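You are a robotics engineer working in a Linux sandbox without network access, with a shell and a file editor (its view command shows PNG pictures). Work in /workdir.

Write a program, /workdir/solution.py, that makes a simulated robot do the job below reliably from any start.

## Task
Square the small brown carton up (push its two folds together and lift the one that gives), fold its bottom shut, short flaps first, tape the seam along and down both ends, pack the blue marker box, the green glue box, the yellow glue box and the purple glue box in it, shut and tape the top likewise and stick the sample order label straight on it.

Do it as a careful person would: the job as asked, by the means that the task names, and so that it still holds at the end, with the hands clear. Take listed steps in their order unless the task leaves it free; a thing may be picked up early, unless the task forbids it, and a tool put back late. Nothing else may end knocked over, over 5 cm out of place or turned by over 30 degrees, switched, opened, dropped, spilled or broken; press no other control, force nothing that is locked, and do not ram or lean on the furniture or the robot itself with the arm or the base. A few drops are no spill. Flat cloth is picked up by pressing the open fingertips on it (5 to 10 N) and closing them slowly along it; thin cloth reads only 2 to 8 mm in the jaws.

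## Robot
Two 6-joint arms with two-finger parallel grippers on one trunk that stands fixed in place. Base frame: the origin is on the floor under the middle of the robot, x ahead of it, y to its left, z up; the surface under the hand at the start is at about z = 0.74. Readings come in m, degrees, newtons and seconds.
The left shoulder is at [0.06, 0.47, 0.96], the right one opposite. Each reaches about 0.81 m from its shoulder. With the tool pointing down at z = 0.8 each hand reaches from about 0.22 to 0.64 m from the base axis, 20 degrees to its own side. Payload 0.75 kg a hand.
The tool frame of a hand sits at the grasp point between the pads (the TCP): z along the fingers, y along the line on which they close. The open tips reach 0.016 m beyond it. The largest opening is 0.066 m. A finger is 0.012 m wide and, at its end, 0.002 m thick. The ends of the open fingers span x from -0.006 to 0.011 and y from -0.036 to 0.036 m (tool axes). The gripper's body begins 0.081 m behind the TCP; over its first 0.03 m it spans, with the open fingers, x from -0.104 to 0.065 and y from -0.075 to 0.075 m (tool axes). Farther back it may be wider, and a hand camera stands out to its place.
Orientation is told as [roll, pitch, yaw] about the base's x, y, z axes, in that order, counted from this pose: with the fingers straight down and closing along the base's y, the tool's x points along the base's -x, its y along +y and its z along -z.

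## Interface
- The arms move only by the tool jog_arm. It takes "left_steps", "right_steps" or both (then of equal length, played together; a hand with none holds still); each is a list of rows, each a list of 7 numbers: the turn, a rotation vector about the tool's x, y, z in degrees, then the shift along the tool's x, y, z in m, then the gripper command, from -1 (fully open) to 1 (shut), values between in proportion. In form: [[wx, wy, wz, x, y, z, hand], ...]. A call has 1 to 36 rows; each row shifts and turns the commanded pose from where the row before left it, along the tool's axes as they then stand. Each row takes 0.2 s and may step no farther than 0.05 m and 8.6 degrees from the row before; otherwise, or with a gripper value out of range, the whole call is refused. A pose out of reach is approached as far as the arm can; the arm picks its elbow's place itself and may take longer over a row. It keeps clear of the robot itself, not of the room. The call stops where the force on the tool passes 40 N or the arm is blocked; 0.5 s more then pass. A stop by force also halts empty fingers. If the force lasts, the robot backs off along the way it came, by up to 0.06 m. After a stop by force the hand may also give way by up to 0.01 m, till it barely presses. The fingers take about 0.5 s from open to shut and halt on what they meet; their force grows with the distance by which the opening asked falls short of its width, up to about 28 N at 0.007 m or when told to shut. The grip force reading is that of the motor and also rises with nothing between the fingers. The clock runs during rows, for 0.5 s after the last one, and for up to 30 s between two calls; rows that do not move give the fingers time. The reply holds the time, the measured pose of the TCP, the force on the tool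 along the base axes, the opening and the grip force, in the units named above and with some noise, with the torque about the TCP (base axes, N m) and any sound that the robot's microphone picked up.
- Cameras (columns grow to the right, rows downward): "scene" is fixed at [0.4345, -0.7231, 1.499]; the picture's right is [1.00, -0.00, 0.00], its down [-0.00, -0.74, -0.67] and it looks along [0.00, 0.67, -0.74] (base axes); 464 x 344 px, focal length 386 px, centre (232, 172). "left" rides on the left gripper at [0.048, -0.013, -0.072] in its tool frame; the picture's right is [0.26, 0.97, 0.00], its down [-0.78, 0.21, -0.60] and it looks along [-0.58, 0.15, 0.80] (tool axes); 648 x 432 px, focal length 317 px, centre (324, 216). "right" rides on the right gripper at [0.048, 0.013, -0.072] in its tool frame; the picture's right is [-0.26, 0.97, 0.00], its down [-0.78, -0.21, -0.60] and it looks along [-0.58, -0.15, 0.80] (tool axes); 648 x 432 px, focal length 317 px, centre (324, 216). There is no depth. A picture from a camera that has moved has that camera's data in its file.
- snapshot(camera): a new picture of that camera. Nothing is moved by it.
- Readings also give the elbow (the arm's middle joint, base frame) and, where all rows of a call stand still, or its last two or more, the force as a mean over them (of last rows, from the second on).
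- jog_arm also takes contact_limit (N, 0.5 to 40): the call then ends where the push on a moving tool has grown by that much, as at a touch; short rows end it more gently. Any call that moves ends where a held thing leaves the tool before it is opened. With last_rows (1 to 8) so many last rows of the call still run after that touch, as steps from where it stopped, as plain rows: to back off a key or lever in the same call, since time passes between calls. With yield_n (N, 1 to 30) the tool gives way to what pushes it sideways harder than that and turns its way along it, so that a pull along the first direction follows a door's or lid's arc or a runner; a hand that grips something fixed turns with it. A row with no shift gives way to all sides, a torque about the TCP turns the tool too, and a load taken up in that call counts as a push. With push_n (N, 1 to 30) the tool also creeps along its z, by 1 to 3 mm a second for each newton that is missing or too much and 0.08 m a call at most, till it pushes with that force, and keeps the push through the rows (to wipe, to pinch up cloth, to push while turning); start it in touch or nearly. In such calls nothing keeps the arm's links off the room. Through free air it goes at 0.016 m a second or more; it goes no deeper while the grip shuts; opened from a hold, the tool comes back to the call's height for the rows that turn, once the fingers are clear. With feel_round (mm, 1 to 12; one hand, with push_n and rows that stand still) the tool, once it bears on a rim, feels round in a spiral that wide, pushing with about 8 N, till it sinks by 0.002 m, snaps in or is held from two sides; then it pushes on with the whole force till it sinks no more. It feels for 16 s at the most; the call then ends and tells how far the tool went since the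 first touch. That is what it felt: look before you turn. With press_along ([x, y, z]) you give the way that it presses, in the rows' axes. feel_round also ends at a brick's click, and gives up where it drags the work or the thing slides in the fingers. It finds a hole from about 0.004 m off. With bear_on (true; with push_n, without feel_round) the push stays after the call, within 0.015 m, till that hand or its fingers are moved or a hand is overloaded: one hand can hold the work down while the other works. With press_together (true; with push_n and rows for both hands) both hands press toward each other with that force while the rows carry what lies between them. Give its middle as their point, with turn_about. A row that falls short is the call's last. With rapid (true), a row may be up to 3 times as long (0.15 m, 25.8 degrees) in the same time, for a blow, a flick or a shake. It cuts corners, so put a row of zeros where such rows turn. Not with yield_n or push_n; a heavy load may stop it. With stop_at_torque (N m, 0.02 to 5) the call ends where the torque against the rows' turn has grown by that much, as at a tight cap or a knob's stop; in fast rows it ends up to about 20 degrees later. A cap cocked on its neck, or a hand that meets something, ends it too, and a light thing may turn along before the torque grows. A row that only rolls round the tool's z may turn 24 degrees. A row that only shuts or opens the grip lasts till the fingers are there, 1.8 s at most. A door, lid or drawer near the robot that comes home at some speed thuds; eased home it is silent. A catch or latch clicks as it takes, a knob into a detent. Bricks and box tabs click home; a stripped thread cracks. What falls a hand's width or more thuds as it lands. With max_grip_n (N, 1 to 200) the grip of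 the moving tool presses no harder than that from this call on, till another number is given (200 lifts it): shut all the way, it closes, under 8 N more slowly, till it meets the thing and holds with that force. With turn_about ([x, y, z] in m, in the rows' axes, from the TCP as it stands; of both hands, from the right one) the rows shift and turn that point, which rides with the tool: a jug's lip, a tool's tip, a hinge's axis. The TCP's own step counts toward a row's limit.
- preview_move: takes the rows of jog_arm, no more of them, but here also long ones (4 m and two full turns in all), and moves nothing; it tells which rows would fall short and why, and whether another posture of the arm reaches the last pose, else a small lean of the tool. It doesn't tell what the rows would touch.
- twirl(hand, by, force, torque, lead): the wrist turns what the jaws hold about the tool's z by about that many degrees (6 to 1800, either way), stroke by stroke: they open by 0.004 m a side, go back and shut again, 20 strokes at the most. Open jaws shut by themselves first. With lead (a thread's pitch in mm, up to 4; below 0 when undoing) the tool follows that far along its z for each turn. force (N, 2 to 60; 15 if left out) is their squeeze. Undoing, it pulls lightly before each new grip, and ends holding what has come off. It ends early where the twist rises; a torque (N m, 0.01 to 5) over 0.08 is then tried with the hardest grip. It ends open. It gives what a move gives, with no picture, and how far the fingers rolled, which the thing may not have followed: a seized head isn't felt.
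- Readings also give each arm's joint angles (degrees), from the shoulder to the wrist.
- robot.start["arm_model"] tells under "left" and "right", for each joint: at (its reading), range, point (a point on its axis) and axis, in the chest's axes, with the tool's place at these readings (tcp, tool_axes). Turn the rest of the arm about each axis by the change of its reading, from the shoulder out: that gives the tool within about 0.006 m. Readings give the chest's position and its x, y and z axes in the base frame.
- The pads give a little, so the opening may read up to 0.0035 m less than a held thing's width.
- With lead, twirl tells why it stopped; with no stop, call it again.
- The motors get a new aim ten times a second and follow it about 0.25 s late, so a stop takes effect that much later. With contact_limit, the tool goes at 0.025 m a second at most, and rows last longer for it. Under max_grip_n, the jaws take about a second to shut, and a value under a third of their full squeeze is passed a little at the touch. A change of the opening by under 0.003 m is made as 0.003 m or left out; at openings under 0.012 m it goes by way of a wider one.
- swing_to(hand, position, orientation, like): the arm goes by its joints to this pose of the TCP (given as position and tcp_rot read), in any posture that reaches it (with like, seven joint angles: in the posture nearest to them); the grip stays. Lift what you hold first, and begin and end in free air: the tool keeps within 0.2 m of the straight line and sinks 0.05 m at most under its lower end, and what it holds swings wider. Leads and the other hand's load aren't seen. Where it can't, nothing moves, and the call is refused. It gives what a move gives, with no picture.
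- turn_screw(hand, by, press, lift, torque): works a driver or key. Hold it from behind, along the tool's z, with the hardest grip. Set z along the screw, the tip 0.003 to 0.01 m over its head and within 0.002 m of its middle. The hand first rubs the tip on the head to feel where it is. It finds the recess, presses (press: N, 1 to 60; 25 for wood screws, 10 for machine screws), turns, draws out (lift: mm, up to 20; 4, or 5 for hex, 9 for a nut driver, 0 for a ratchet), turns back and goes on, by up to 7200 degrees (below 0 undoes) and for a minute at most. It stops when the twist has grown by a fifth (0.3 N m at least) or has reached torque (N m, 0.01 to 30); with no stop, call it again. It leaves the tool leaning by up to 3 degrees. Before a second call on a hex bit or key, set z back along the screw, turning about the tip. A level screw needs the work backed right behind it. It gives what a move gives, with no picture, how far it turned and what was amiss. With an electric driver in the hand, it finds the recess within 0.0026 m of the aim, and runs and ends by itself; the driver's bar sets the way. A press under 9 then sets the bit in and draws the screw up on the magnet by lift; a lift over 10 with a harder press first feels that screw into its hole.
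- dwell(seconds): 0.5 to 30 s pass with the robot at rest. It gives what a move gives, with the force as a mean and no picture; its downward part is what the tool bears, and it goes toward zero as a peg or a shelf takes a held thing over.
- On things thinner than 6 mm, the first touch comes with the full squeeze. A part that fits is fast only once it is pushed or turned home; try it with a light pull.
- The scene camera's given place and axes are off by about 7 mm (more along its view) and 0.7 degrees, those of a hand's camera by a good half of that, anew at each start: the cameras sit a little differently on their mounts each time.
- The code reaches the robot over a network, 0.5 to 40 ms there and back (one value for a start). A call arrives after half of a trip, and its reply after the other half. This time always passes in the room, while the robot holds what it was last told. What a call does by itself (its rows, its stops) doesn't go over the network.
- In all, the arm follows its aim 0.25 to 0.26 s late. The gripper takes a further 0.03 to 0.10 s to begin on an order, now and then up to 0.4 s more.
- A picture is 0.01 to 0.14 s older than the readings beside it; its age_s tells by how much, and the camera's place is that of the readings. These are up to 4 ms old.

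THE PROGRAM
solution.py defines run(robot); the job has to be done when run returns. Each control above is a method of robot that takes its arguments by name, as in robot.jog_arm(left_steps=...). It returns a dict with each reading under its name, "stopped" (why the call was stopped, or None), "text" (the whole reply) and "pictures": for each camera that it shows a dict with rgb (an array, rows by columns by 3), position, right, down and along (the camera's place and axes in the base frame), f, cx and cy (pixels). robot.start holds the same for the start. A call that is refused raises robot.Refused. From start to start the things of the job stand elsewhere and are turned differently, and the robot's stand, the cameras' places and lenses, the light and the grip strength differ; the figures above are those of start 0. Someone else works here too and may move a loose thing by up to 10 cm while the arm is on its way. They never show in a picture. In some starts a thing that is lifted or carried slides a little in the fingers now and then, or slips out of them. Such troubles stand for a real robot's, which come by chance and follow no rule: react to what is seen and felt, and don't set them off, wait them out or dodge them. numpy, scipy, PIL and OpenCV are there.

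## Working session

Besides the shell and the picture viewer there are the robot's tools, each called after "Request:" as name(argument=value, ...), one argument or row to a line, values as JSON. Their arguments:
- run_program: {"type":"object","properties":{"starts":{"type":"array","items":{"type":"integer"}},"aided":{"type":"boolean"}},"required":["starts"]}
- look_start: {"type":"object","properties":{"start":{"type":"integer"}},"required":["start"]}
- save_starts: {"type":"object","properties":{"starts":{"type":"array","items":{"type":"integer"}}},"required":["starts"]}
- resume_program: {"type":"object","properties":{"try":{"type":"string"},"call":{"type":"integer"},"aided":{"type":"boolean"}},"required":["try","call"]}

Start 0 reads:
time: 0.0
left_position: [0.361, 0.211, 1.0027]
left_tcp_rot: [0.5, 0.6, 0.0]
left_ft_force: [-1.0, 0.1, -0.3]
left_wrist_torque: [0.01, -0.01, -0.02]
left_finger_gap: 0.0659
left_grasp_force: 0.0
left_joint angles: [40.7, 8.5, 0.0, 90.2, 0.0, 82.1, 40.6]
left_elbow: [0.1378, 0.4032, 1.2481]
right_position: [0.3368, -0.1089, 1.0379]
right_tcp_rot: [-0.6, 0.4, 0.0]
right_ft_force: [-0.9, -0.4, 0.3]
right_wrist_torque: [-0.02, -0.02, 0.03]
right_finger_gap: 0.0659
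right_grasp_force: 0.1
right_joint angles: [52.5, 19.9, 0.0, 67.0, 0.0, 93.8, 52.5]
right_elbow: [0.1561, -0.344, 1.2219]
chest position: [0.0001, 0.0001, 0.9601]
chest axes: [[1.0, 0.0, 0.0], [0.0, 1.0, 0.0], [0.0, 0.0, 1.0]]
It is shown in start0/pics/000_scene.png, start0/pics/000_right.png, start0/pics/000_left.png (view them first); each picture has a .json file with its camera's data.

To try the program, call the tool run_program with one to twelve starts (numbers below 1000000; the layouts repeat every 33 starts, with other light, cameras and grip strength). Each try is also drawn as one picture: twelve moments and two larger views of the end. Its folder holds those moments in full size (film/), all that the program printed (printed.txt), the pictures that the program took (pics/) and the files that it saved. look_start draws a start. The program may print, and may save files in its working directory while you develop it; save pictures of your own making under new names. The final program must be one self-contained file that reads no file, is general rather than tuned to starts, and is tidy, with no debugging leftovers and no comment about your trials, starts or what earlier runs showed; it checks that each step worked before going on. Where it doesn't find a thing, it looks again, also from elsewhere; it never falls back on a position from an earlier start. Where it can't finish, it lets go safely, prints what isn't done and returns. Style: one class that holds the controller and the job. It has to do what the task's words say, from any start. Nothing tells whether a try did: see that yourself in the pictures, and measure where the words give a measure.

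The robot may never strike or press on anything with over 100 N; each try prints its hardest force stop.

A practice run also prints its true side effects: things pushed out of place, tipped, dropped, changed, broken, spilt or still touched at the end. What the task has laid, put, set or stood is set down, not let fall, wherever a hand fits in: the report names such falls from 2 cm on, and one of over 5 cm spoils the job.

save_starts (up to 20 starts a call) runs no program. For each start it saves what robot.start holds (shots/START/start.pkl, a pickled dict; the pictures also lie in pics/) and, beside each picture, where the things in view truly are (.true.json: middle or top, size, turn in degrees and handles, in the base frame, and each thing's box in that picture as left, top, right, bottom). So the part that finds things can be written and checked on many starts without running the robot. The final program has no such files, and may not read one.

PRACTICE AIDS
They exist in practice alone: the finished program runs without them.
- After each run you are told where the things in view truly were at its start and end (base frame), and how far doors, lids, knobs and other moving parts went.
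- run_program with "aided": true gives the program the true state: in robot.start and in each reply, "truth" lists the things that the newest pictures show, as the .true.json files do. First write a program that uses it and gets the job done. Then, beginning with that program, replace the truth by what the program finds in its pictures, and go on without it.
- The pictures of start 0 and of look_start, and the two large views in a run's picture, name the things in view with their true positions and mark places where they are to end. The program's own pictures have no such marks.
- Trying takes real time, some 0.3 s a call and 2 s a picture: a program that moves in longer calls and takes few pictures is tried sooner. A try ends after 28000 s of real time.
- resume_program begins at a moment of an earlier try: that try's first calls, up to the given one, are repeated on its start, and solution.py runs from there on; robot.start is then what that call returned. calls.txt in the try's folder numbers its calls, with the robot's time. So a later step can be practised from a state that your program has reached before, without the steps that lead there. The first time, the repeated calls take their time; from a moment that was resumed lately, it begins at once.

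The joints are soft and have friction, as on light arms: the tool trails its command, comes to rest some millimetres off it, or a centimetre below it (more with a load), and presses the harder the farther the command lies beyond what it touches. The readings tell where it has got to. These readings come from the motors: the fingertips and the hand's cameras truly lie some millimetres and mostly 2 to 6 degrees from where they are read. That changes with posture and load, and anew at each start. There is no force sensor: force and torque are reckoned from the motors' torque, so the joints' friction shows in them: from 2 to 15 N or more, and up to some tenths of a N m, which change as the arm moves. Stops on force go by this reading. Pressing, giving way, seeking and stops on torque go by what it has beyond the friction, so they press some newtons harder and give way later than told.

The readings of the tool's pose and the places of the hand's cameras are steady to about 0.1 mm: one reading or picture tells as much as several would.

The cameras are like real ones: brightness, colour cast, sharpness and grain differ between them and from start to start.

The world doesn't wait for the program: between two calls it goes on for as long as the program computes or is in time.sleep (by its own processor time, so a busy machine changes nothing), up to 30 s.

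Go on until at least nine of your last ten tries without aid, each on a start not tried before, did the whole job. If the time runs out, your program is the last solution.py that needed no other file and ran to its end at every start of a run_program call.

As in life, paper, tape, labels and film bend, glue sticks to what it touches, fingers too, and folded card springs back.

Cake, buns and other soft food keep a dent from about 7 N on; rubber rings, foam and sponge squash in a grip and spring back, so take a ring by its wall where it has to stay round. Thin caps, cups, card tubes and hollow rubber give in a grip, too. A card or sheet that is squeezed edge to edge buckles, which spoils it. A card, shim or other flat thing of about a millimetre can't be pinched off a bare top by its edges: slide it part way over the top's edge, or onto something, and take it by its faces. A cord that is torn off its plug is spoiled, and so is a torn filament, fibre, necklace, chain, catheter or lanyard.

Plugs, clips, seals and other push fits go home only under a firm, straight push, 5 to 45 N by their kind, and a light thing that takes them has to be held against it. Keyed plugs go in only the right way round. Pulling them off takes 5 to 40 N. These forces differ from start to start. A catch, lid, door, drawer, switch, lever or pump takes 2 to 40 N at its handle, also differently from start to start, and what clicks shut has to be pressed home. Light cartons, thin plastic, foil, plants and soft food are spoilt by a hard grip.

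```bash
cd /workdir; ls -laR . | head -50; cat start0/pics/*.json; nproc; free -g; python3 -V
```

```text
.:
total 16
drwxr-xr-x  4 agent agent 4096 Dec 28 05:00 .
drwxr-xr-x 22 root  root  4096 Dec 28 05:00 ..
drwxr-xr-x  2 agent agent 4096 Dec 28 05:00 pics
drwxr-xr-x  3 agent agent 4096 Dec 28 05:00 start0

./pics:
total 8
drwxr-xr-x 2 agent agent 4096 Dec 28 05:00 .
drwxr-xr-x 4 agent agent 4096 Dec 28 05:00 ..

./start0:
total 12
drwxr-xr-x 3 agent agent 4096 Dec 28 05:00 .
drwxr-xr-x 4 agent agent 4096 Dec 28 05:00 ..
drwxr-xr-x 2 agent agent 4096 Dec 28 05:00 pics

./start0/pics:
total 1088
drwxr-xr-x 2 agent agent   4096 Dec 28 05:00 .
drwxr-xr-x 3 agent agent   4096 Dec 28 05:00 ..
-rw-r--r-- 1 agent agent    196 Jan  1  1970 000_left.json
-rw-r--r-- 1 agent agent 398771 Jan  1  1970 000_left.png
-rw-r--r-- 1 agent agent    201 Jan  1  1970 000_right.json
-rw-r--r-- 1 agent agent 427037 Jan  1  1970 000_right.png
-rw-r--r-- 1 agent agent    195 Jan  1  1970 000_scene.json
-rw-r--r-- 1 agent agent 260467 Jan  1  1970 000_scene.png
{"position": [0.313, 0.1976, 1.0747], "right": [-0.2562, 0.9665, 0.0126], "down": [0.7814, 0.1995, 0.5914], "along": [0.569, 0.1614, -0.8064], "f": 316.8, "cx": 324.0, "cy": 216.0, "age_s": 0.098}{"position": [0.2896, -0.0956, 1.1113], "right": [0.2557, 0.9667, -0.0111], "down": [0.7802, -0.1995, 0.5929], "along": [0.5709, -0.1603, -0.8052], "f": 316.8, "cx": 324.0, "cy": 216.0, "age_s": 0.078}{"position": [0.4345, -0.7231, 1.499], "right": [1.0, -0.0044, 0.0], "down": [-0.0032, -0.7402, -0.6723], "along": [0.0029, 0.6723, -0.7402], "f": 386.5, "cx": 232.0, "cy": 172.0, "age_s": 0.073}2
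               total        used        free      shared  buff/cache   available
Mem:               3           0           3           0           0           3
Swap:              0           0           0
Python 3.13.15
```

View /workdir/start0/pics/000_scene.png

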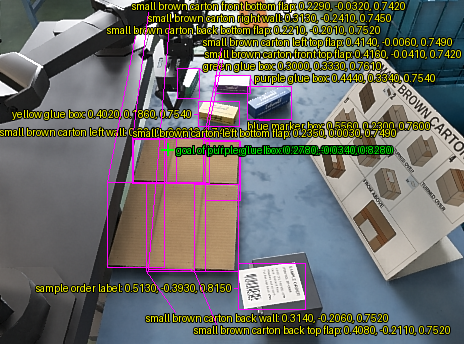

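View /workdir/start0/pics/000_left.png

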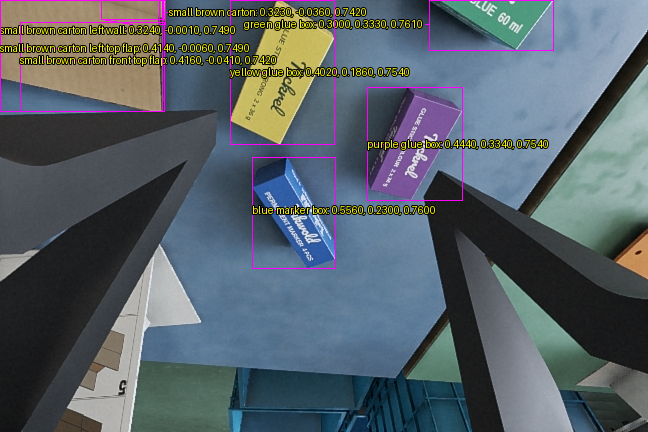

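View /workdir/start0/pics/000_right.png

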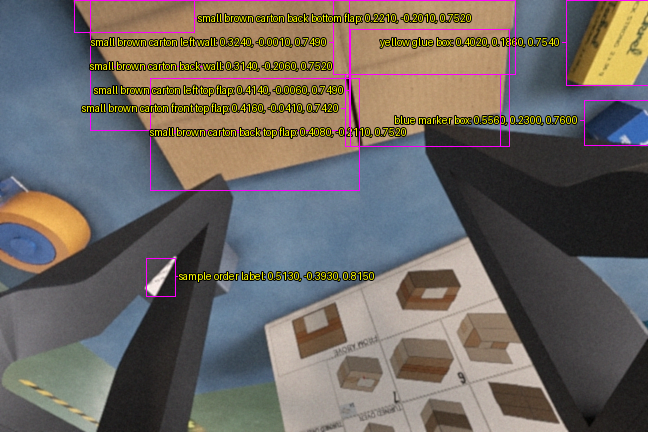

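Request:
save_starts(
  starts=[0,1,2,3,4,5,6,7,8,9,10,11,12,13,14,15,16,17,18,19],
)

```text
shots/0: start.pkl, pics/000_scene.true.json, pics/000_right.true.json, pics/000_left.true.json
shots/1: start.pkl, pics/000_scene.true.json, pics/000_right.true.json, pics/000_left.true.json
shots/2: start.pkl, pics/000_scene.true.json, pics/000_right.true.json, pics/000_left.true.json
shots/3: start.pkl, pics/000_scene.true.json, pics/000_right.true.json, pics/000_left.true.json
shots/4: start.pkl, pics/000_scene.true.json, pics/000_right.true.json, pics/000_left.true.json
shots/5: start.pkl, pics/000_scene.true.json, pics/000_right.true.json, pics/000_left.true.json
shots/6: start.pkl, pics/000_scene.true.json, pics/000_right.true.json, pics/000_left.true.json
shots/7: start.pkl, pics/000_scene.true.json, pics/000_right.true.json, pics/000_left.true.json
shots/8: start.pkl, pics/000_scene.true.json, pics/000_right.true.json, pics/000_left.true.json
shots/9: start.pkl, pics/000_scene.true.json, pics/000_right.true.json, pics/000_left.true.json
shots/10: start.pkl, pics/000_scene.true.json, pics/000_right.true.json, pics/000_left.true.json
shots/11: start.pkl, pics/000_scene.true.json, pics/000_right.true.json, pics/000_left.true.json
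shots/12: start.pkl, pics/000_scene.true.json, pics/000_right.true.json, pics/000_left.true.json
shots/13: start.pkl, pics/000_scene.true.json, pics/000_right.true.json, pics/000_left.true.json
shots/14: start.pkl, pics/000_scene.true.json, pics/000_right.true.json, pics/000_left.true.json
shots/15: start.pkl, pics/000_scene.true.json, pics/000_right.true.json, pics/000_left.true.json
shots/16: start.pkl, pics/000_scene.true.json, pics/000_right.true.json, pics/000_left.true.json
shots/17: start.pkl, pics/000_scene.true.json, pics/000_right.true.json, pics/000_left.true.json
shots/18: start.pkl, pics/000_scene.true.json, pics/000_right.true.json, pics/000_left.true.json
shots/19: start.pkl, pics/000_scene.true.json, pics/000_right.true.json, pics/000_left.true.json
```

Request:
look_start(
  start=1,
)

```text
time: 0.0
left_position: [0.3338, 0.1193, 1.0168]
left_tcp_rot: [0.5, 0.4, -0.1]
left_ft_force: [0.2, 0.3, -1.3]
left_wrist_torque: [0.0, 0.02, 0.0]
left_finger_gap: 0.0659
left_grasp_force: 0.2
left_joint angles: [52.0, 17.6, 0.0, 74.7, 0.0, 88.4, 51.9]
left_elbow: [0.1512, 0.3541, 1.2281]
right_position: [0.3246, -0.142, 1.031]
right_tcp_rot: [-0.6, 0.3, 0.0]
right_ft_force: [-0.1, 0.2, 0.4]
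right_wrist_torque: [0.02, 0.01, 0.04]
right_finger_gap: 0.0659
right_grasp_force: 0.0
right_joint angles: [51.2, 12.7, 0.0, 79.0, -0.1, 89.0, 51.1]
right_elbow: [0.1381, -0.373, 1.2399]
chest position: [0.0002, 0.0, 0.9601]
chest axes: [[1.0, -0.0002, 0.0], [0.0002, 1.0, 0.0], [0.0, 0.0, 1.0]]
pictures: runs/002_start1/pics/000_scene.png, runs/002_start1/pics/000_right.png, runs/002_start1/pics/000_left.png
```

```bash
cd /workdir; ls -R shots/0 runs; for c in scene left right; do python3 -c "
import json
d=json.load(open('shots/0/pics/000_$c.true.json'))
print(type(d))
if isinstance(d,dict):
    for k,v in d.items(): print(k,v)
else:
    for x in d: print(x)
"; done; python3 -c "
import pickle
d=pickle.load(open('shots/0/start.pkl','rb'))
for k,v in d.items():
    if k=='pictures':
        for c,p in v.items(): print(c,{a:(b if a!='rgb' else b.shape) for a,b in p.items()})
    else: print(k,v)
"; pip list 2>/dev/null
```

```text
runs:
002_start1

runs/002_start1:
pics

runs/002_start1/pics:
000_left.json
000_left.png
000_right.json
000_right.png
000_scene.json
000_scene.png

shots/0:
pics
start.pkl

shots/0/pics:
000_left.json
000_left.png
000_left.true.json
000_right.json
000_right.png
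000_right.true.json
000_scene.json
000_scene.png
000_scene.true.json
<class 'dict'>
time_s 0.0
things [{'name': 'small brown carton', 'centre': [0.323, -0.036, 0.742], 'size': [0.24, 0.101, 0.004], 'yaw': -93.0, 'tilt': 0, 'foot_top_z': [0.74, 0.743]}, {'name': 'blue marker box', 'centre': [0.556, 0.23, 0.76], 'size': [0.14, 0.04, 0.04], 'yaw': 36.0, 'tilt': 0, 'foot_top_z': [0.74, 0.78], 'box': [247, 86, 291, 119]}, {'name': 'small brown carton inside', 'top': [0.278, -0.034, 0.828], 'size': [0.228, 0.158], 'yaw': -93.0}, {'name': 'green glue box', 'centre': [0.3, 0.333, 0.761], 'size': [0.102, 0.042, 0.042], 'yaw': 77.0, 'tilt': 0, 'foot_top_z': [0.74, 0.782], 'box': [177, 68, 199, 98]}, {'name': 'yellow glue box', 'centre': [0.402, 0.186, 0.754], 'size': [0.11, 0.053, 0.028], 'yaw': -17.0, 'tilt': 0, 'foot_top_z': [0.74, 0.768], 'box': [198, 101, 239, 126]}, {'name': 'purple glue box', 'centre': [0.444, 0.334, 0.754], 'size': [0.11, 0.053, 0.028], 'yaw': -5.0, 'tilt': 0, 'foot_top_z': [0.74, 0.768], 'box': [215, 75, 250, 93]}, {'name': 'sample order label', 'centre': [0.513, -0.393, 0.815], 'size': [0.076, 0.114, 0.0], 'yaw': -82.0, 'tilt': 0, 'foot_top_z': [0.814, 0.816], 'box': [238, 263, 305, 309]}, {'name': 'small brown carton back wall', 'centre': [0.314, -0.206, 0.752], 'moves': 'turns', 'axis': [-1.0, 0.05, 0.0], 'pivot': [0.308, -0.326, 0.75], 'now': 178.0, 'shut_open': [90.0, 0.0], 'box': [146, 182, 205, 271]}, {'name': 'small brown carton left wall', 'centre': [0.324, -0.001, 0.749], 'moves': 'turns', 'axis': [-1.0, 0.05, 0.0], 'pivot': [0.32, -0.086, 0.75], 'now': 2.0, 'shut_open': [90.0, 0.0], 'box': [166, 138, 209, 183]}, {'name': 'small brown carton back top flap', 'centre': [0.408, -0.211, 0.752], 'handles': [[0.443, -0.212, 0.752]], 'moves': 'turns', 'axis':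 [0.05, 1.0, 0.0], 'pivot': [0.365, -0.209, 0.752], 'now': 0.0, 'shut_open': [90.0, 0.0], 'box': [194, 184, 238, 271]}, {'name': 'small brown carton front top flap', 'centre': [0.416, -0.041, 0.742], 'handles': [[0.451, -0.043, 0.742]], 'moves': 'turns', 'axis': [-0.05, -1.0, 0.0], 'pivot': [0.373, -0.039, 0.742], 'now': 0.0, 'shut_open': [90.0, 0.0], 'box': [205, 141, 240, 200]}, {'name': 'small brown carton left top flap', 'centre': [0.414, -0.006, 0.749], 'handles': [[0.449, -0.007, 0.749]], 'moves': 'turns', 'axis': [0.05, 1.0, -0.03], 'pivot': [0.371, -0.004, 0.749], 'now': 0.0, 'shut_open': [90.0, 0.0], 'box': [203, 140, 239, 184]}, {'name': 'small brown carton back bottom flap', 'centre': [0.221, -0.201, 0.752], 'handles': [[0.184, -0.239, 0.752]], 'moves': 'turns', 'axis': [-0.05, -1.0, 0.0], 'pivot': [0.264, -0.204, 0.752], 'now': 0.0, 'shut_open': [90.0, 0.0], 'box': [107, 182, 164, 267]}, {'name': 'small brown carton right wall', 'centre': [0.313, -0.241, 0.745], 'moves': 'turns', 'axis': [-1.0, 0.05, 0.0], 'pivot': [0.317, -0.156, 0.743], 'now': 2.0, 'shut_open': [90.0, 0.0], 'box': [148, 269, 191, 271]}, {'name': 'small brown carton front bottom flap', 'centre': [0.229, -0.032, 0.742], 'handles': [[0.196, 0.009, 0.742]], 'moves': 'turns', 'axis': [0.05, 1.0, 0.0], 'pivot': [0.272, -0.034, 0.742], 'now': 0.0, 'shut_open': [90.0, 0.0], 'box': [132, 139, 164, 183]}, {'name': 'small brown carton left bottom flap', 'centre': [0.235, 0.003, 0.749], 'handles': [[0.199, -0.022, 0.75]], 'moves': 'turns', 'axis': [-0.05, -1.0, 0.03], 'pivot': [0.278, 0.001, 0.749], 'now': 0.0, 'shut_open': [90.0, 0.0], 'box': [133, 138, 176, 182]}]
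<class 'dict'>
time_s 0.0
things [{'name': 'small brown carton', 'centre': [0.323, -0.036, 0.742], 'size': [0.24, 0.101, 0.004], 'yaw': -93.0, 'tilt': 0, 'foot_top_z': [0.74, 0.743], 'box': [159, 0, 165, 24]}, {'name': 'blue marker box', 'centre': [0.556, 0.23, 0.76], 'size': [0.14, 0.04, 0.04], 'yaw': 36.0, 'tilt': 0, 'foot_top_z': [0.74, 0.78], 'box': [252, 157, 335, 268]}, {'name': 'small brown carton inside', 'top': [0.278, -0.034, 0.828], 'size': [0.228, 0.158], 'yaw': -93.0}, {'name': 'green glue box', 'centre': [0.3, 0.333, 0.761], 'size': [0.102, 0.042, 0.042], 'yaw': 77.0, 'tilt': 0, 'foot_top_z': [0.74, 0.782], 'box': [429, 0, 553, 50]}, {'name': 'yellow glue box', 'centre': [0.402, 0.186, 0.754], 'size': [0.11, 0.053, 0.028], 'yaw': -17.0, 'tilt': 0, 'foot_top_z': [0.74, 0.768], 'box': [230, 0, 334, 144]}, {'name': 'purple glue box', 'centre': [0.444, 0.334, 0.754], 'size': [0.11, 0.053, 0.028], 'yaw': -5.0, 'tilt': 0, 'foot_top_z': [0.74, 0.768], 'box': [367, 87, 462, 200]}, {'name': 'sample order label', 'centre': [0.513, -0.393, 0.815], 'size': [0.076, 0.114, 0.0], 'yaw': -82.0, 'tilt': 0, 'foot_top_z': [0.814, 0.816]}, {'name': 'small brown carton back wall', 'centre': [0.314, -0.206, 0.752], 'moves': 'turns', 'axis': [-1.0, 0.05, 0.0], 'pivot': [0.308, -0.326, 0.75], 'now': 178.0, 'shut_open': [90.0, 0.0]}, {'name': 'small brown carton left wall', 'centre': [0.324, -0.001, 0.749], 'moves': 'turns', 'axis': [-1.0, 0.05, 0.0], 'pivot': [0.32, -0.086, 0.75], 'now': 2.0, 'shut_open': [90.0, 0.0], 'box': [101, 0, 163, 19]}, {'name': 'small brown carton back top flap', 'centre': [0.408, -0.211, 0.752], 'handles': [[0.443, -0.212, 0.752]], 'moves': 'turns', 'axis': [0.05, 1.0, 0.0], 'pivot': [0.365, -0.209, 0.752], 'now': 0.0, 'shut_open': [90.0, 0.0]}, {'name':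 'small brown carton front top flap', 'centre': [0.416, -0.041, 0.742], 'handles': [[0.451, -0.043, 0.742]], 'moves': 'turns', 'axis': [-0.05, -1.0, 0.0], 'pivot': [0.373, -0.039, 0.742], 'now': 0.0, 'shut_open': [90.0, 0.0], 'box': [20, 22, 164, 111]}, {'name': 'small brown carton left top flap', 'centre': [0.414, -0.006, 0.749], 'handles': [[0.449, -0.007, 0.749]], 'moves': 'turns', 'axis': [0.05, 1.0, -0.03], 'pivot': [0.371, -0.004, 0.749], 'now': 0.0, 'shut_open': [90.0, 0.0], 'box': [0, 0, 162, 111]}, {'name': 'small brown carton back bottom flap', 'centre': [0.221, -0.201, 0.752], 'handles': [[0.184, -0.239, 0.752]], 'moves': 'turns', 'axis': [-0.05, -1.0, 0.0], 'pivot': [0.264, -0.204, 0.752], 'now': 0.0, 'shut_open': [90.0, 0.0]}, {'name': 'small brown carton right wall', 'centre': [0.313, -0.241, 0.745], 'moves': 'turns', 'axis': [-1.0, 0.05, 0.0], 'pivot': [0.317, -0.156, 0.743], 'now': 2.0, 'shut_open': [90.0, 0.0]}, {'name': 'small brown carton front bottom flap', 'centre': [0.229, -0.032, 0.742], 'handles': [[0.196, 0.009, 0.742]], 'moves': 'turns', 'axis': [0.05, 1.0, 0.0], 'pivot': [0.272, -0.034, 0.742], 'now': 0.0, 'shut_open': [90.0, 0.0]}, {'name': 'small brown carton left bottom flap', 'centre': [0.235, 0.003, 0.749], 'handles': [[0.199, -0.022, 0.75]], 'moves': 'turns', 'axis': [-0.05, -1.0, 0.03], 'pivot': [0.278, 0.001, 0.749], 'now': 0.0, 'shut_open': [90.0, 0.0]}]
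<class 'dict'>
time_s 0.0
things [{'name': 'small brown carton', 'centre': [0.323, -0.036, 0.742], 'size': [0.24, 0.101, 0.004], 'yaw': -93.0, 'tilt': 0, 'foot_top_z': [0.74, 0.743]}, {'name': 'blue marker box', 'centre': [0.556, 0.23, 0.76], 'size': [0.14, 0.04, 0.04], 'yaw': 36.0, 'tilt': 0, 'foot_top_z': [0.74, 0.78], 'box': [584, 100, 648, 145]}, {'name': 'small brown carton inside', 'top': [0.278, -0.034, 0.828], 'size': [0.228, 0.158], 'yaw': -93.0}, {'name': 'green glue box', 'centre': [0.3, 0.333, 0.761], 'size': [0.102, 0.042, 0.042], 'yaw': 77.0, 'tilt': 0, 'foot_top_z': [0.74, 0.782]}, {'name': 'yellow glue box', 'centre': [0.402, 0.186, 0.754], 'size': [0.11, 0.053, 0.028], 'yaw': -17.0, 'tilt': 0, 'foot_top_z': [0.74, 0.768], 'box': [566, 0, 648, 85]}, {'name': 'purple glue box', 'centre': [0.444, 0.334, 0.754], 'size': [0.11, 0.053, 0.028], 'yaw': -5.0, 'tilt': 0, 'foot_top_z': [0.74, 0.768]}, {'name': 'sample order label', 'centre': [0.513, -0.393, 0.815], 'size': [0.076, 0.114, 0.0], 'yaw': -82.0, 'tilt': 0, 'foot_top_z': [0.814, 0.816], 'box': [146, 258, 175, 296]}, {'name': 'small brown carton back wall', 'centre': [0.314, -0.206, 0.752], 'moves': 'turns', 'axis': [-1.0, 0.05, 0.0], 'pivot': [0.308, -0.326, 0.75], 'now': 178.0, 'shut_open': [90.0, 0.0], 'box': [90, 0, 349, 130]}, {'name': 'small brown carton left wall', 'centre': [0.324, -0.001, 0.749], 'moves': 'turns', 'axis': [-1.0, 0.05, 0.0], 'pivot': [0.32, -0.086, 0.75], 'now': 2.0, 'shut_open': [90.0, 0.0], 'box': [333, 0, 515, 74]}, {'name': 'small brown carton back top flap', 'centre': [0.408, -0.211, 0.752], 'handles': [[0.443, -0.212, 0.752]], 'moves': 'turns', 'axis': [0.05, 1.0, 0.0], 'pivot': [0.365, -0.209, 0.752], 'now': 0.0, 'shut_open': [90.0, 0.0], 'box': [150, 78, 359, 190]}, {'name':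 'small brown carton front top flap', 'centre': [0.416, -0.041, 0.742], 'handles': [[0.451, -0.043, 0.742]], 'moves': 'turns', 'axis': [-0.05, -1.0, 0.0], 'pivot': [0.373, -0.039, 0.742], 'now': 0.0, 'shut_open': [90.0, 0.0], 'box': [345, 74, 500, 146]}, {'name': 'small brown carton left top flap', 'centre': [0.414, -0.006, 0.749], 'handles': [[0.449, -0.007, 0.749]], 'moves': 'turns', 'axis': [0.05, 1.0, -0.03], 'pivot': [0.371, -0.004, 0.749], 'now': 0.0, 'shut_open': [90.0, 0.0], 'box': [350, 29, 509, 146]}, {'name': 'small brown carton back bottom flap', 'centre': [0.221, -0.201, 0.752], 'handles': [[0.184, -0.239, 0.752]], 'moves': 'turns', 'axis': [-0.05, -1.0, 0.0], 'pivot': [0.264, -0.204, 0.752], 'now': 0.0, 'shut_open': [90.0, 0.0], 'box': [74, 0, 194, 32]}, {'name': 'small brown carton right wall', 'centre': [0.313, -0.241, 0.745], 'moves': 'turns', 'axis': [-1.0, 0.05, 0.0], 'pivot': [0.317, -0.156, 0.743], 'now': 2.0, 'shut_open': [90.0, 0.0]}, {'name': 'small brown carton front bottom flap', 'centre': [0.229, -0.032, 0.742], 'handles': [[0.196, 0.009, 0.742]], 'moves': 'turns', 'axis': [0.05, 1.0, 0.0], 'pivot': [0.272, -0.034, 0.742], 'now': 0.0, 'shut_open': [90.0, 0.0]}, {'name': 'small brown carton left bottom flap', 'centre': [0.235, 0.003, 0.749], 'handles': [[0.199, -0.022, 0.75]], 'moves': 'turns', 'axis': [-0.05, -1.0, 0.03], 'pivot': [0.278, 0.001, 0.749], 'now': 0.0, 'shut_open': [90.0, 0.0]}]
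stopped None
text time: 0.0
left_position: [0.361, 0.211, 1.0027]
left_tcp_rot: [0.5, 0.6, 0.0]
left_ft_force: [-1.0, 0.1, -0.3]
left_wrist_torque: [0.01, -0.01, -0.02]
left_finger_gap: 0.0659
left_grasp_force: 0.0
left_joint angles: [40.7, 8.5, 0.0, 90.2, 0.0, 82.1, 40.6]
left_elbow: [0.1378, 0.4032, 1.2481]
right_position: [0.3368, -0.1089, 1.0379]
right_tcp_rot: [-0.6, 0.4, 0.0]
right_ft_force: [-0.9, -0.4, 0.3]
right_wrist_torque: [-0.02, -0.02, 0.03]
right_finger_gap: 0.0659
right_grasp_force: 0.1
right_joint angles: [52.5, 19.9, 0.0, 67.0, 0.0, 93.8, 52.5]
right_elbow: [0.1561, -0.344, 1.2219]
chest position: [0.0001, 0.0001, 0.9601]
chest axes: [[1.0, 0.0, 0.0], [0.0, 1.0, 0.0], [0.0, 0.0, 1.0]]
time 0.0
left_position [0.361, 0.211, 1.0027]
left_tcp_rot [0.5, 0.6, 0.0]
left_ft_force [-1.0, 0.1, -0.3]
left_wrist_torque [0.01, -0.01, -0.02]
left_finger_gap 0.0659
left_grasp_force 0.0
left_joint angles [40.7, 8.5, 0.0, 90.2, 0.0, 82.1, 40.6]
left_elbow [0.1378, 0.4032, 1.2481]
right_position [0.3368, -0.1089, 1.0379]
right_tcp_rot [-0.6, 0.4, 0.0]
right_ft_force [-0.9, -0.4, 0.3]
right_wrist_torque [-0.02, -0.02, 0.03]
right_finger_gap 0.0659
right_grasp_force 0.1
right_joint angles [52.5, 19.9, 0.0, 67.0, 0.0, 93.8, 52.5]
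right_elbow [0.1561, -0.344, 1.2219]
chest position [0.0001, 0.0001, 0.9601]
chest axes [[1.0, 0.0, 0.0], [0.0, 1.0, 0.0], [0.0, 0.0, 1.0]]
scene {'position': array([ 0.4345, -0.7231,  1.499 ]), 'right': array([ 1.    , -0.0044,  0.    ]), 'down': array([-0.0032, -0.7402, -0.6723]), 'along': array([ 0.0029,  0.6723, -0.7402]), 'f': 386.5, 'cx': 232.0, 'cy': 172.0, 'age_s': 0.073, 'rgb': (344, 464, 3)}
right {'position': array([ 0.2896, -0.0956,  1.1113]), 'right': array([ 0.2557,  0.9667, -0.0111]), 'down': array([ 0.7802, -0.1995,  0.5929]), 'along': array([ 0.5709, -0.1603, -0.8052]), 'f': 316.8, 'cx': 324.0, 'cy': 216.0, 'age_s': 0.078, 'rgb': (432, 648, 3)}
left {'position': array([0.313 , 0.1976, 1.0747]), 'right': array([-0.2562,  0.9665,  0.0126]), 'down': array([0.7814, 0.1995, 0.5914]), 'along': array([ 0.569 ,  0.1614, -0.8064]), 'f': 316.8, 'cx': 324.0, 'cy': 216.0, 'age_s': 0.098, 'rgb': (432, 648, 3)}
arm_model {'left': {'at': [40.71, 8.52, 0.0, 90.19, 0.01, 82.09, 40.65], 'range': [[-175.0, 175.0], [-104.0, 70.0], [0.0, 0.0], [2.0, 178.0], [-175.0, 175.0], [-105.0, 126.0], [-175.0, 175.0]], 'point': [[0.06, 0.47, -0.048], [0.06, 0.47, 0.0], [0.06, 0.47, 0.0], [0.1383, 0.4026, 0.2879], [0.2882, 0.2736, 0.2576], [0.3631, 0.2092, 0.2424], [0.362, 0.2101, 0.1377]], 'axis': [[0.0, 0.0, -1.0], [0.6523, 0.758, 0.0], [0.0, 0.0, 0.0], [0.6523, 0.758, 0.0], [-0.7492, 0.6448, 0.1514], [0.6523, 0.758, -0.0002], [0.0108, -0.009, 0.9999]], 'slides': [False, False, False, False, False, False, False], 'tcp': [0.361, 0.211, 0.0427], 'tool_axes': [[-1.0, 0.0003, 0.01], [0.0004, 1.0, 0.009], [-0.01, 0.009, -0.9999]]}, 'right': {'at': [52.51, 19.93, 0.0, 67.03, 0.01, 93.83, 52.46], 'range': [[-175.0, 175.0], [-104.0, 70.0], [0.0, 0.0], [2.0, 178.0], [-175.0, 175.0], [-105.0, 126.0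], [-175.0, 175.0]], 'point': [[0.06, -0.47, -0.0481], [0.06, -0.47, 0.0], [0.06, -0.47, 0.0], [0.1563, -0.3445, 0.2617], [0.2779, -0.186, 0.2724], [0.3386, -0.1068, 0.2777], [0.3377, -0.1079, 0.1729]], 'axis': [[0.0, 0.0, 1.0], [-0.7934, 0.6086, 0.0], [0.0, 0.0, 0.0], [-0.7934, 0.6086, 0.0], [0.6078, 0.7923, 0.0531], [-0.7935, 0.6086, 0.0001], [-0.0085, -0.0108, -0.9999]], 'slides': [False, False, False, False, False, False, False], 'tcp': [0.337, -0.1089, 0.0779], 'tool_axes': [[-1.0, 0.0, 0.0077], [0.0, 0.9999, -0.0108], [-0.0077, -0.0108, -0.9999]]}}
```

```bash
cd /workdir; cat > mont.py <<'E'
import sys,cv2,numpy as np
def mont(files,out,cols=2,scale=1.0,label=True):
    ims=[]
    for f in files:
        im=cv2.imread(f) if isinstance(f,str) else f
        im=cv2.resize(im,None,fx=scale,fy=scale,interpolation=cv2.INTER_CUBIC if scale>1 else cv2.INTER_AREA)
        if label and isinstance(f,str): cv2.putText(im,'/'.join(f.split('/')[-3:]),(3,12),0,0.4,(0,255,255),1)
        ims.append(im)
    h=max(i.shape[0] for i in ims);w=max(i.shape[1] for i in ims)
    rows=(len(ims)+cols-1)//cols
    M=np.zeros((rows*h,cols*w,3),np.uint8)
    for k,i in enumerate(ims): M[k//cols*h:k//cols*h+i.shape[0],k%cols*w:k%cols*w+i.shape[1]]=i
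    cv2.imwrite(out,M)
if __name__=='__main__':
    mont(sys.argv[4:],sys.argv[1],int(sys.argv[2]),float(sys.argv[3]))
E
mkdir -p v; python3 mont.py v/a.png 1 3 shots/0/pics/000_scene.png; python3 mont.py v/b.png 4 1 $(for i in 1 2 3 4 5 6 7 8 9 10 11 12; do echo shots/$i/pics/000_scene.png; done); python3 -c "import numpy,scipy,cv2,PIL;print(numpy.__version__,scipy.__version__,cv2.__version__,PIL.__version__)"; python3 -c "import matplotlib"; python3 -c "import mujoco"; python3 -c "import torch"; which gcc
```

```text
2.3.5 1.16.1 4.12.0 12.3.0Traceback (most recent call last):
  File "<string>", line 1, in <module>
    import matplotlib
ModuleNotFoundError: No module named 'matplotlib'
Traceback (most recent call last):
  File "<string>", line 1, in <module>
    import torch
ModuleNotFoundError: No module named 'torch'
which: no gcc in (/usr/local/sbin:/usr/local/bin:/usr/sbin:/usr/bin:/sbin:/bin)
```

View /workdir/v/a.png

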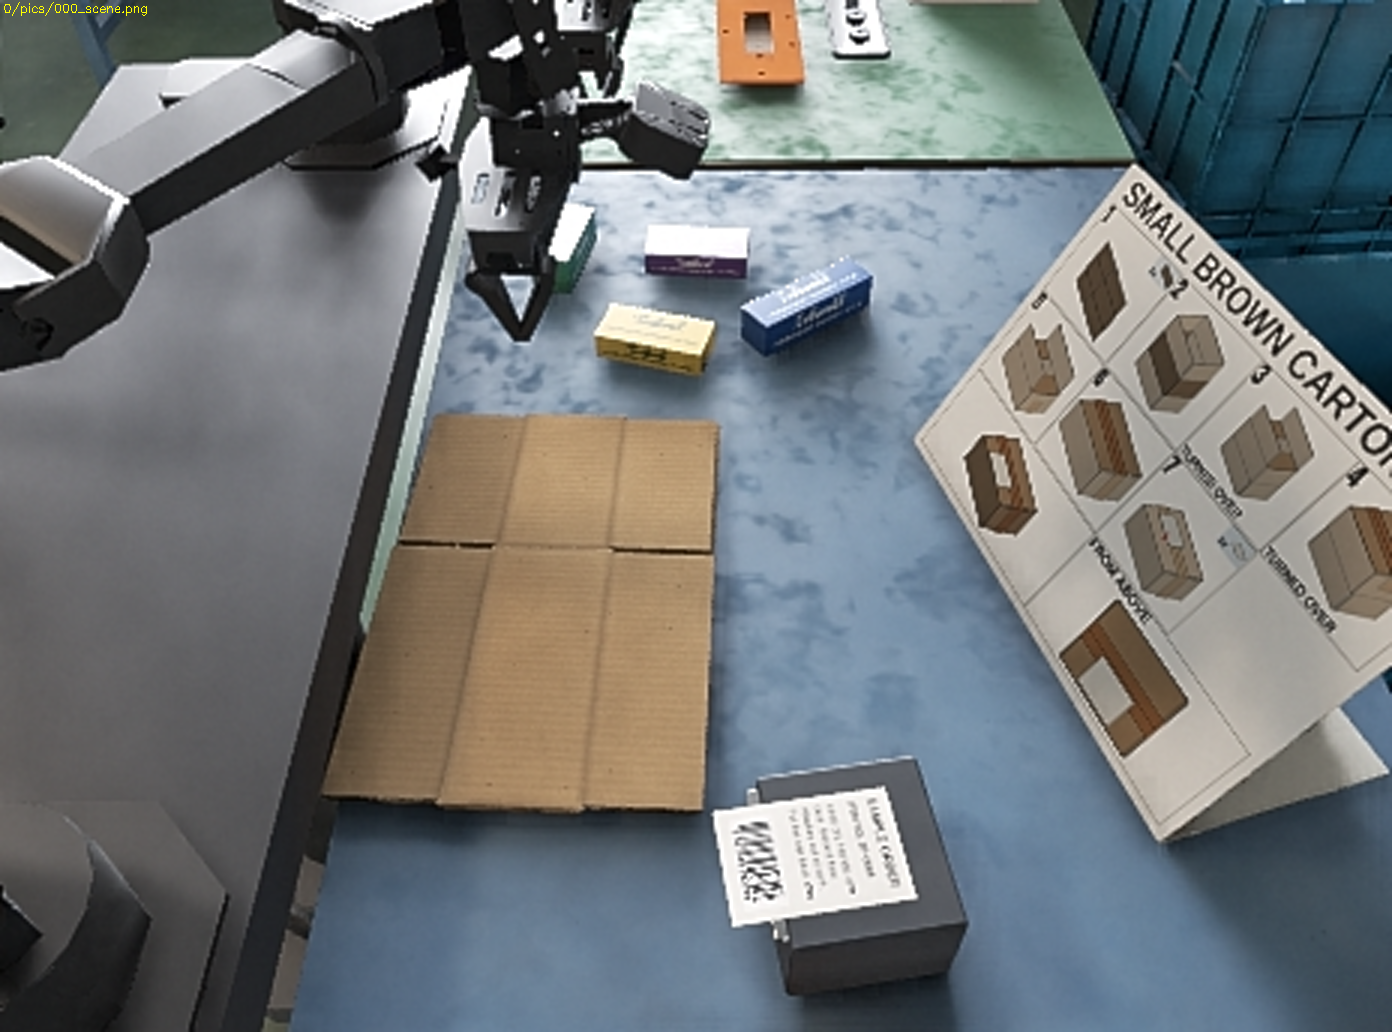

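View /workdir/v/b.png

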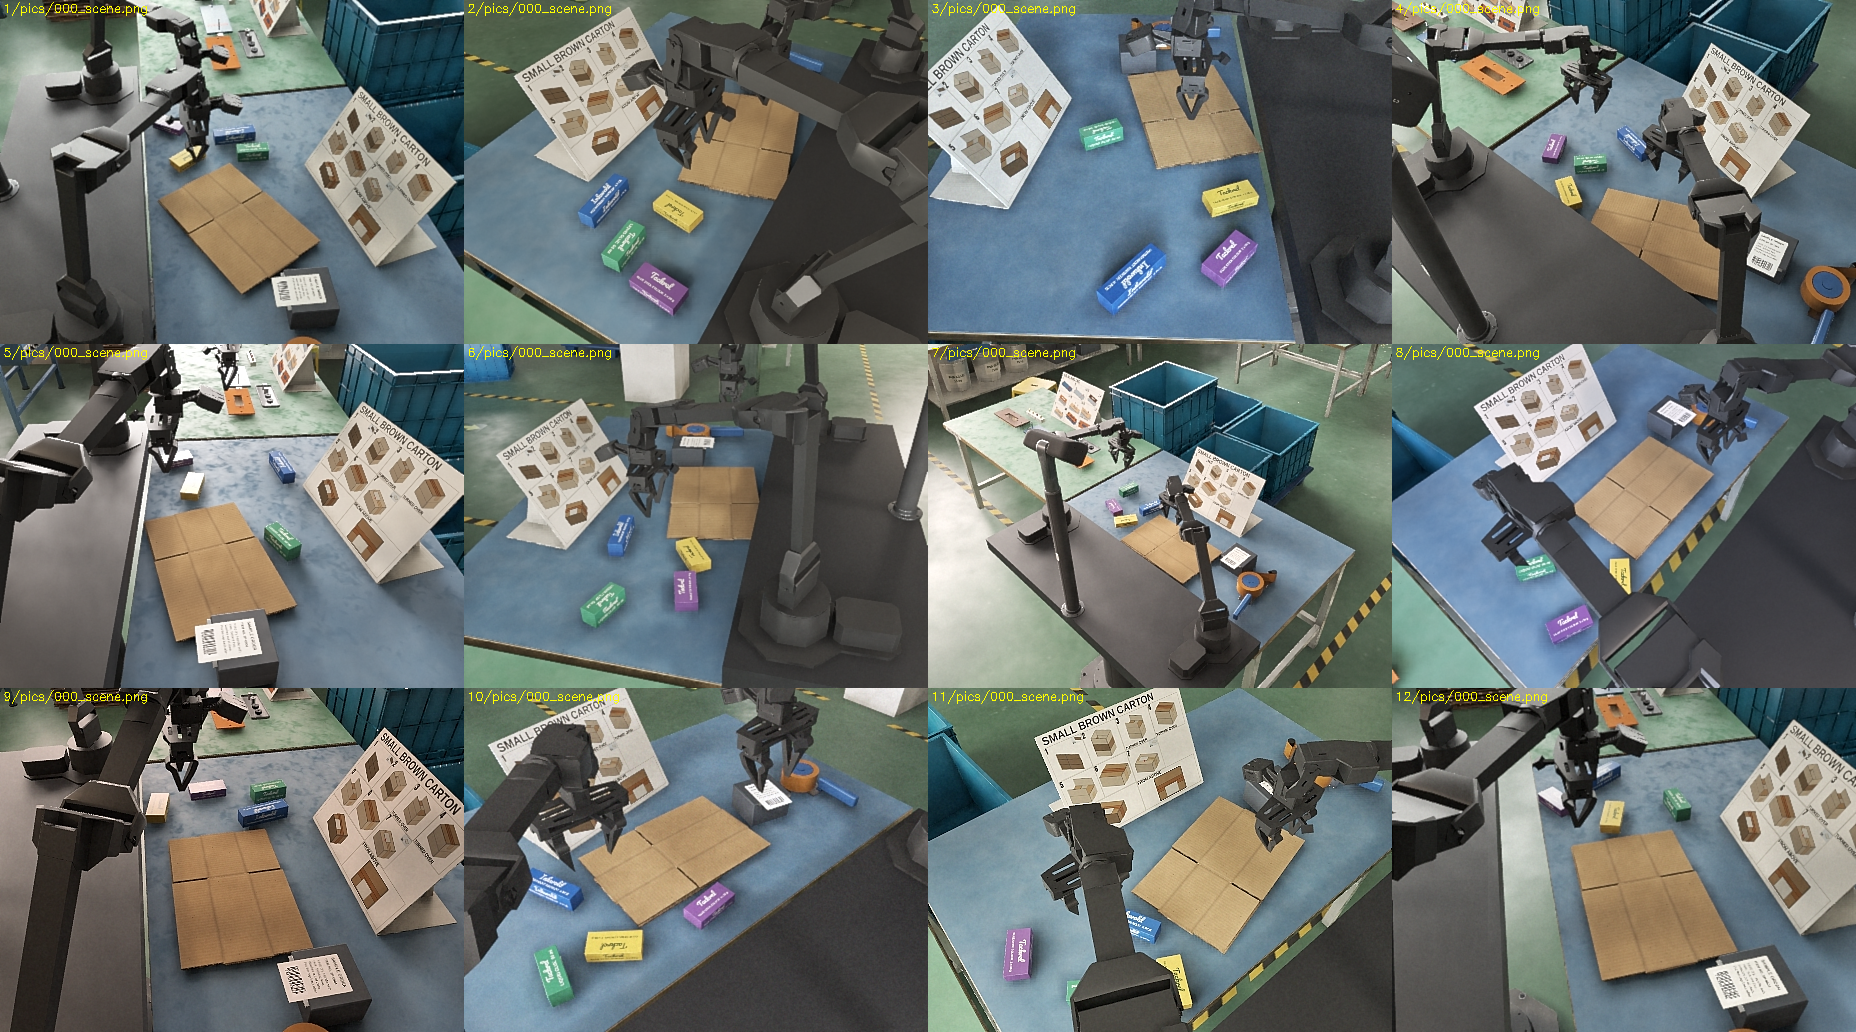

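Request:
save_starts(
  starts=[20,21,22,23,24,25,26,27,28,29,30,31,32],
)

```text
shots/20: start.pkl, pics/000_scene.true.json, pics/000_right.true.json, pics/000_left.true.json
shots/21: start.pkl, pics/000_scene.true.json, pics/000_right.true.json, pics/000_left.true.json
shots/22: start.pkl, pics/000_scene.true.json, pics/000_right.true.json, pics/000_left.true.json
shots/23: start.pkl, pics/000_scene.true.json, pics/000_right.true.json, pics/000_left.true.json
shots/24: start.pkl, pics/000_scene.true.json, pics/000_right.true.json, pics/000_left.true.json
shots/25: start.pkl, pics/000_scene.true.json, pics/000_right.true.json, pics/000_left.true.json
shots/26: start.pkl, pics/000_scene.true.json, pics/000_right.true.json, pics/000_left.true.json
shots/27: start.pkl, pics/000_scene.true.json, pics/000_right.true.json, pics/000_left.true.json
shots/28: start.pkl, pics/000_scene.true.json, pics/000_right.true.json, pics/000_left.true.json
shots/29: start.pkl, pics/000_scene.true.json, pics/000_right.true.json, pics/000_left.true.json
shots/30: start.pkl, pics/000_scene.true.json, pics/000_right.true.json, pics/000_left.true.json
shots/31: start.pkl, pics/000_scene.true.json, pics/000_right.true.json, pics/000_left.true.json
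shots/32: start.pkl, pics/000_scene.true.json, pics/000_right.true.json, pics/000_left.true.json
```

```bash
cd /workdir; cat > lst.py <<'E'
import json,pickle,sys
names=set()
for s in range(33):
    T={}
    for c in ['scene','left','right']:
        try:
            for t in json.load(open(f'shots/{s}/pics/000_{c}.true.json'))['things']: T[t['name']]=t
        except Exception as e: pass
    names|=set(T)
    o=f'{s:2d} '
    for n in T:
        t=T[n]
        if 'moves' in t or 'inside' in n: continue
        o+=f"{n.split()[0][:3]}{n.split()[-1][:1]}({t['centre'][0]:.2f},{t['centre'][1]:.2f},{t['yaw']:.0f}) "
    print(o, T['small brown carton']['size'],T['small brown carton']['foot_top_z'])
print(names)
E
python3 lst.py
```

```text
 0 smac(0.32,-0.04,-93) blub(0.56,0.23,36) greb(0.30,0.33,77) yelb(0.40,0.19,-17) purb(0.44,0.33,-5) saml(0.51,-0.39,-82)  [0.24, 0.101, 0.004] [0.74, 0.743]
 1 smac(0.38,-0.06,-62) blub(0.48,0.23,-179) greb(0.53,0.13,-4) yelb(0.32,0.14,-146) purb(0.27,0.33,145) saml(0.52,-0.43,-94)  [0.24, 0.101, 0.004] [0.74, 0.743]
 2 smac(0.33,0.07,-77) blub(0.55,0.36,-89) greb(0.43,0.45,91) yelb(0.38,0.30,-9) purb(0.31,0.49,174) saml(0.38,-0.29,-98) labf(0.41,-0.30,-98)  [0.24, 0.101, 0.004] [0.74, 0.743]
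 3 smac(0.33,-0.04,-75) blub(0.47,0.41,49) greb(0.58,0.00,27) yelb(0.27,0.21,-159) purb(0.28,0.36,-131) saml(0.48,-0.38,-81) labf(0.51,-0.38,-81)  [0.24, 0.101, 0.004] [0.74, 0.743]Traceback (most recent call last):
  File "/workdir/lst.py", line 15, in <module>
    print(o, T['small brown carton']['size'],T['small brown carton']['foot_top_z'])
             ~^^^^^^^^^^^^^^^^^^^^^^
KeyError: 'small brown carton'
```

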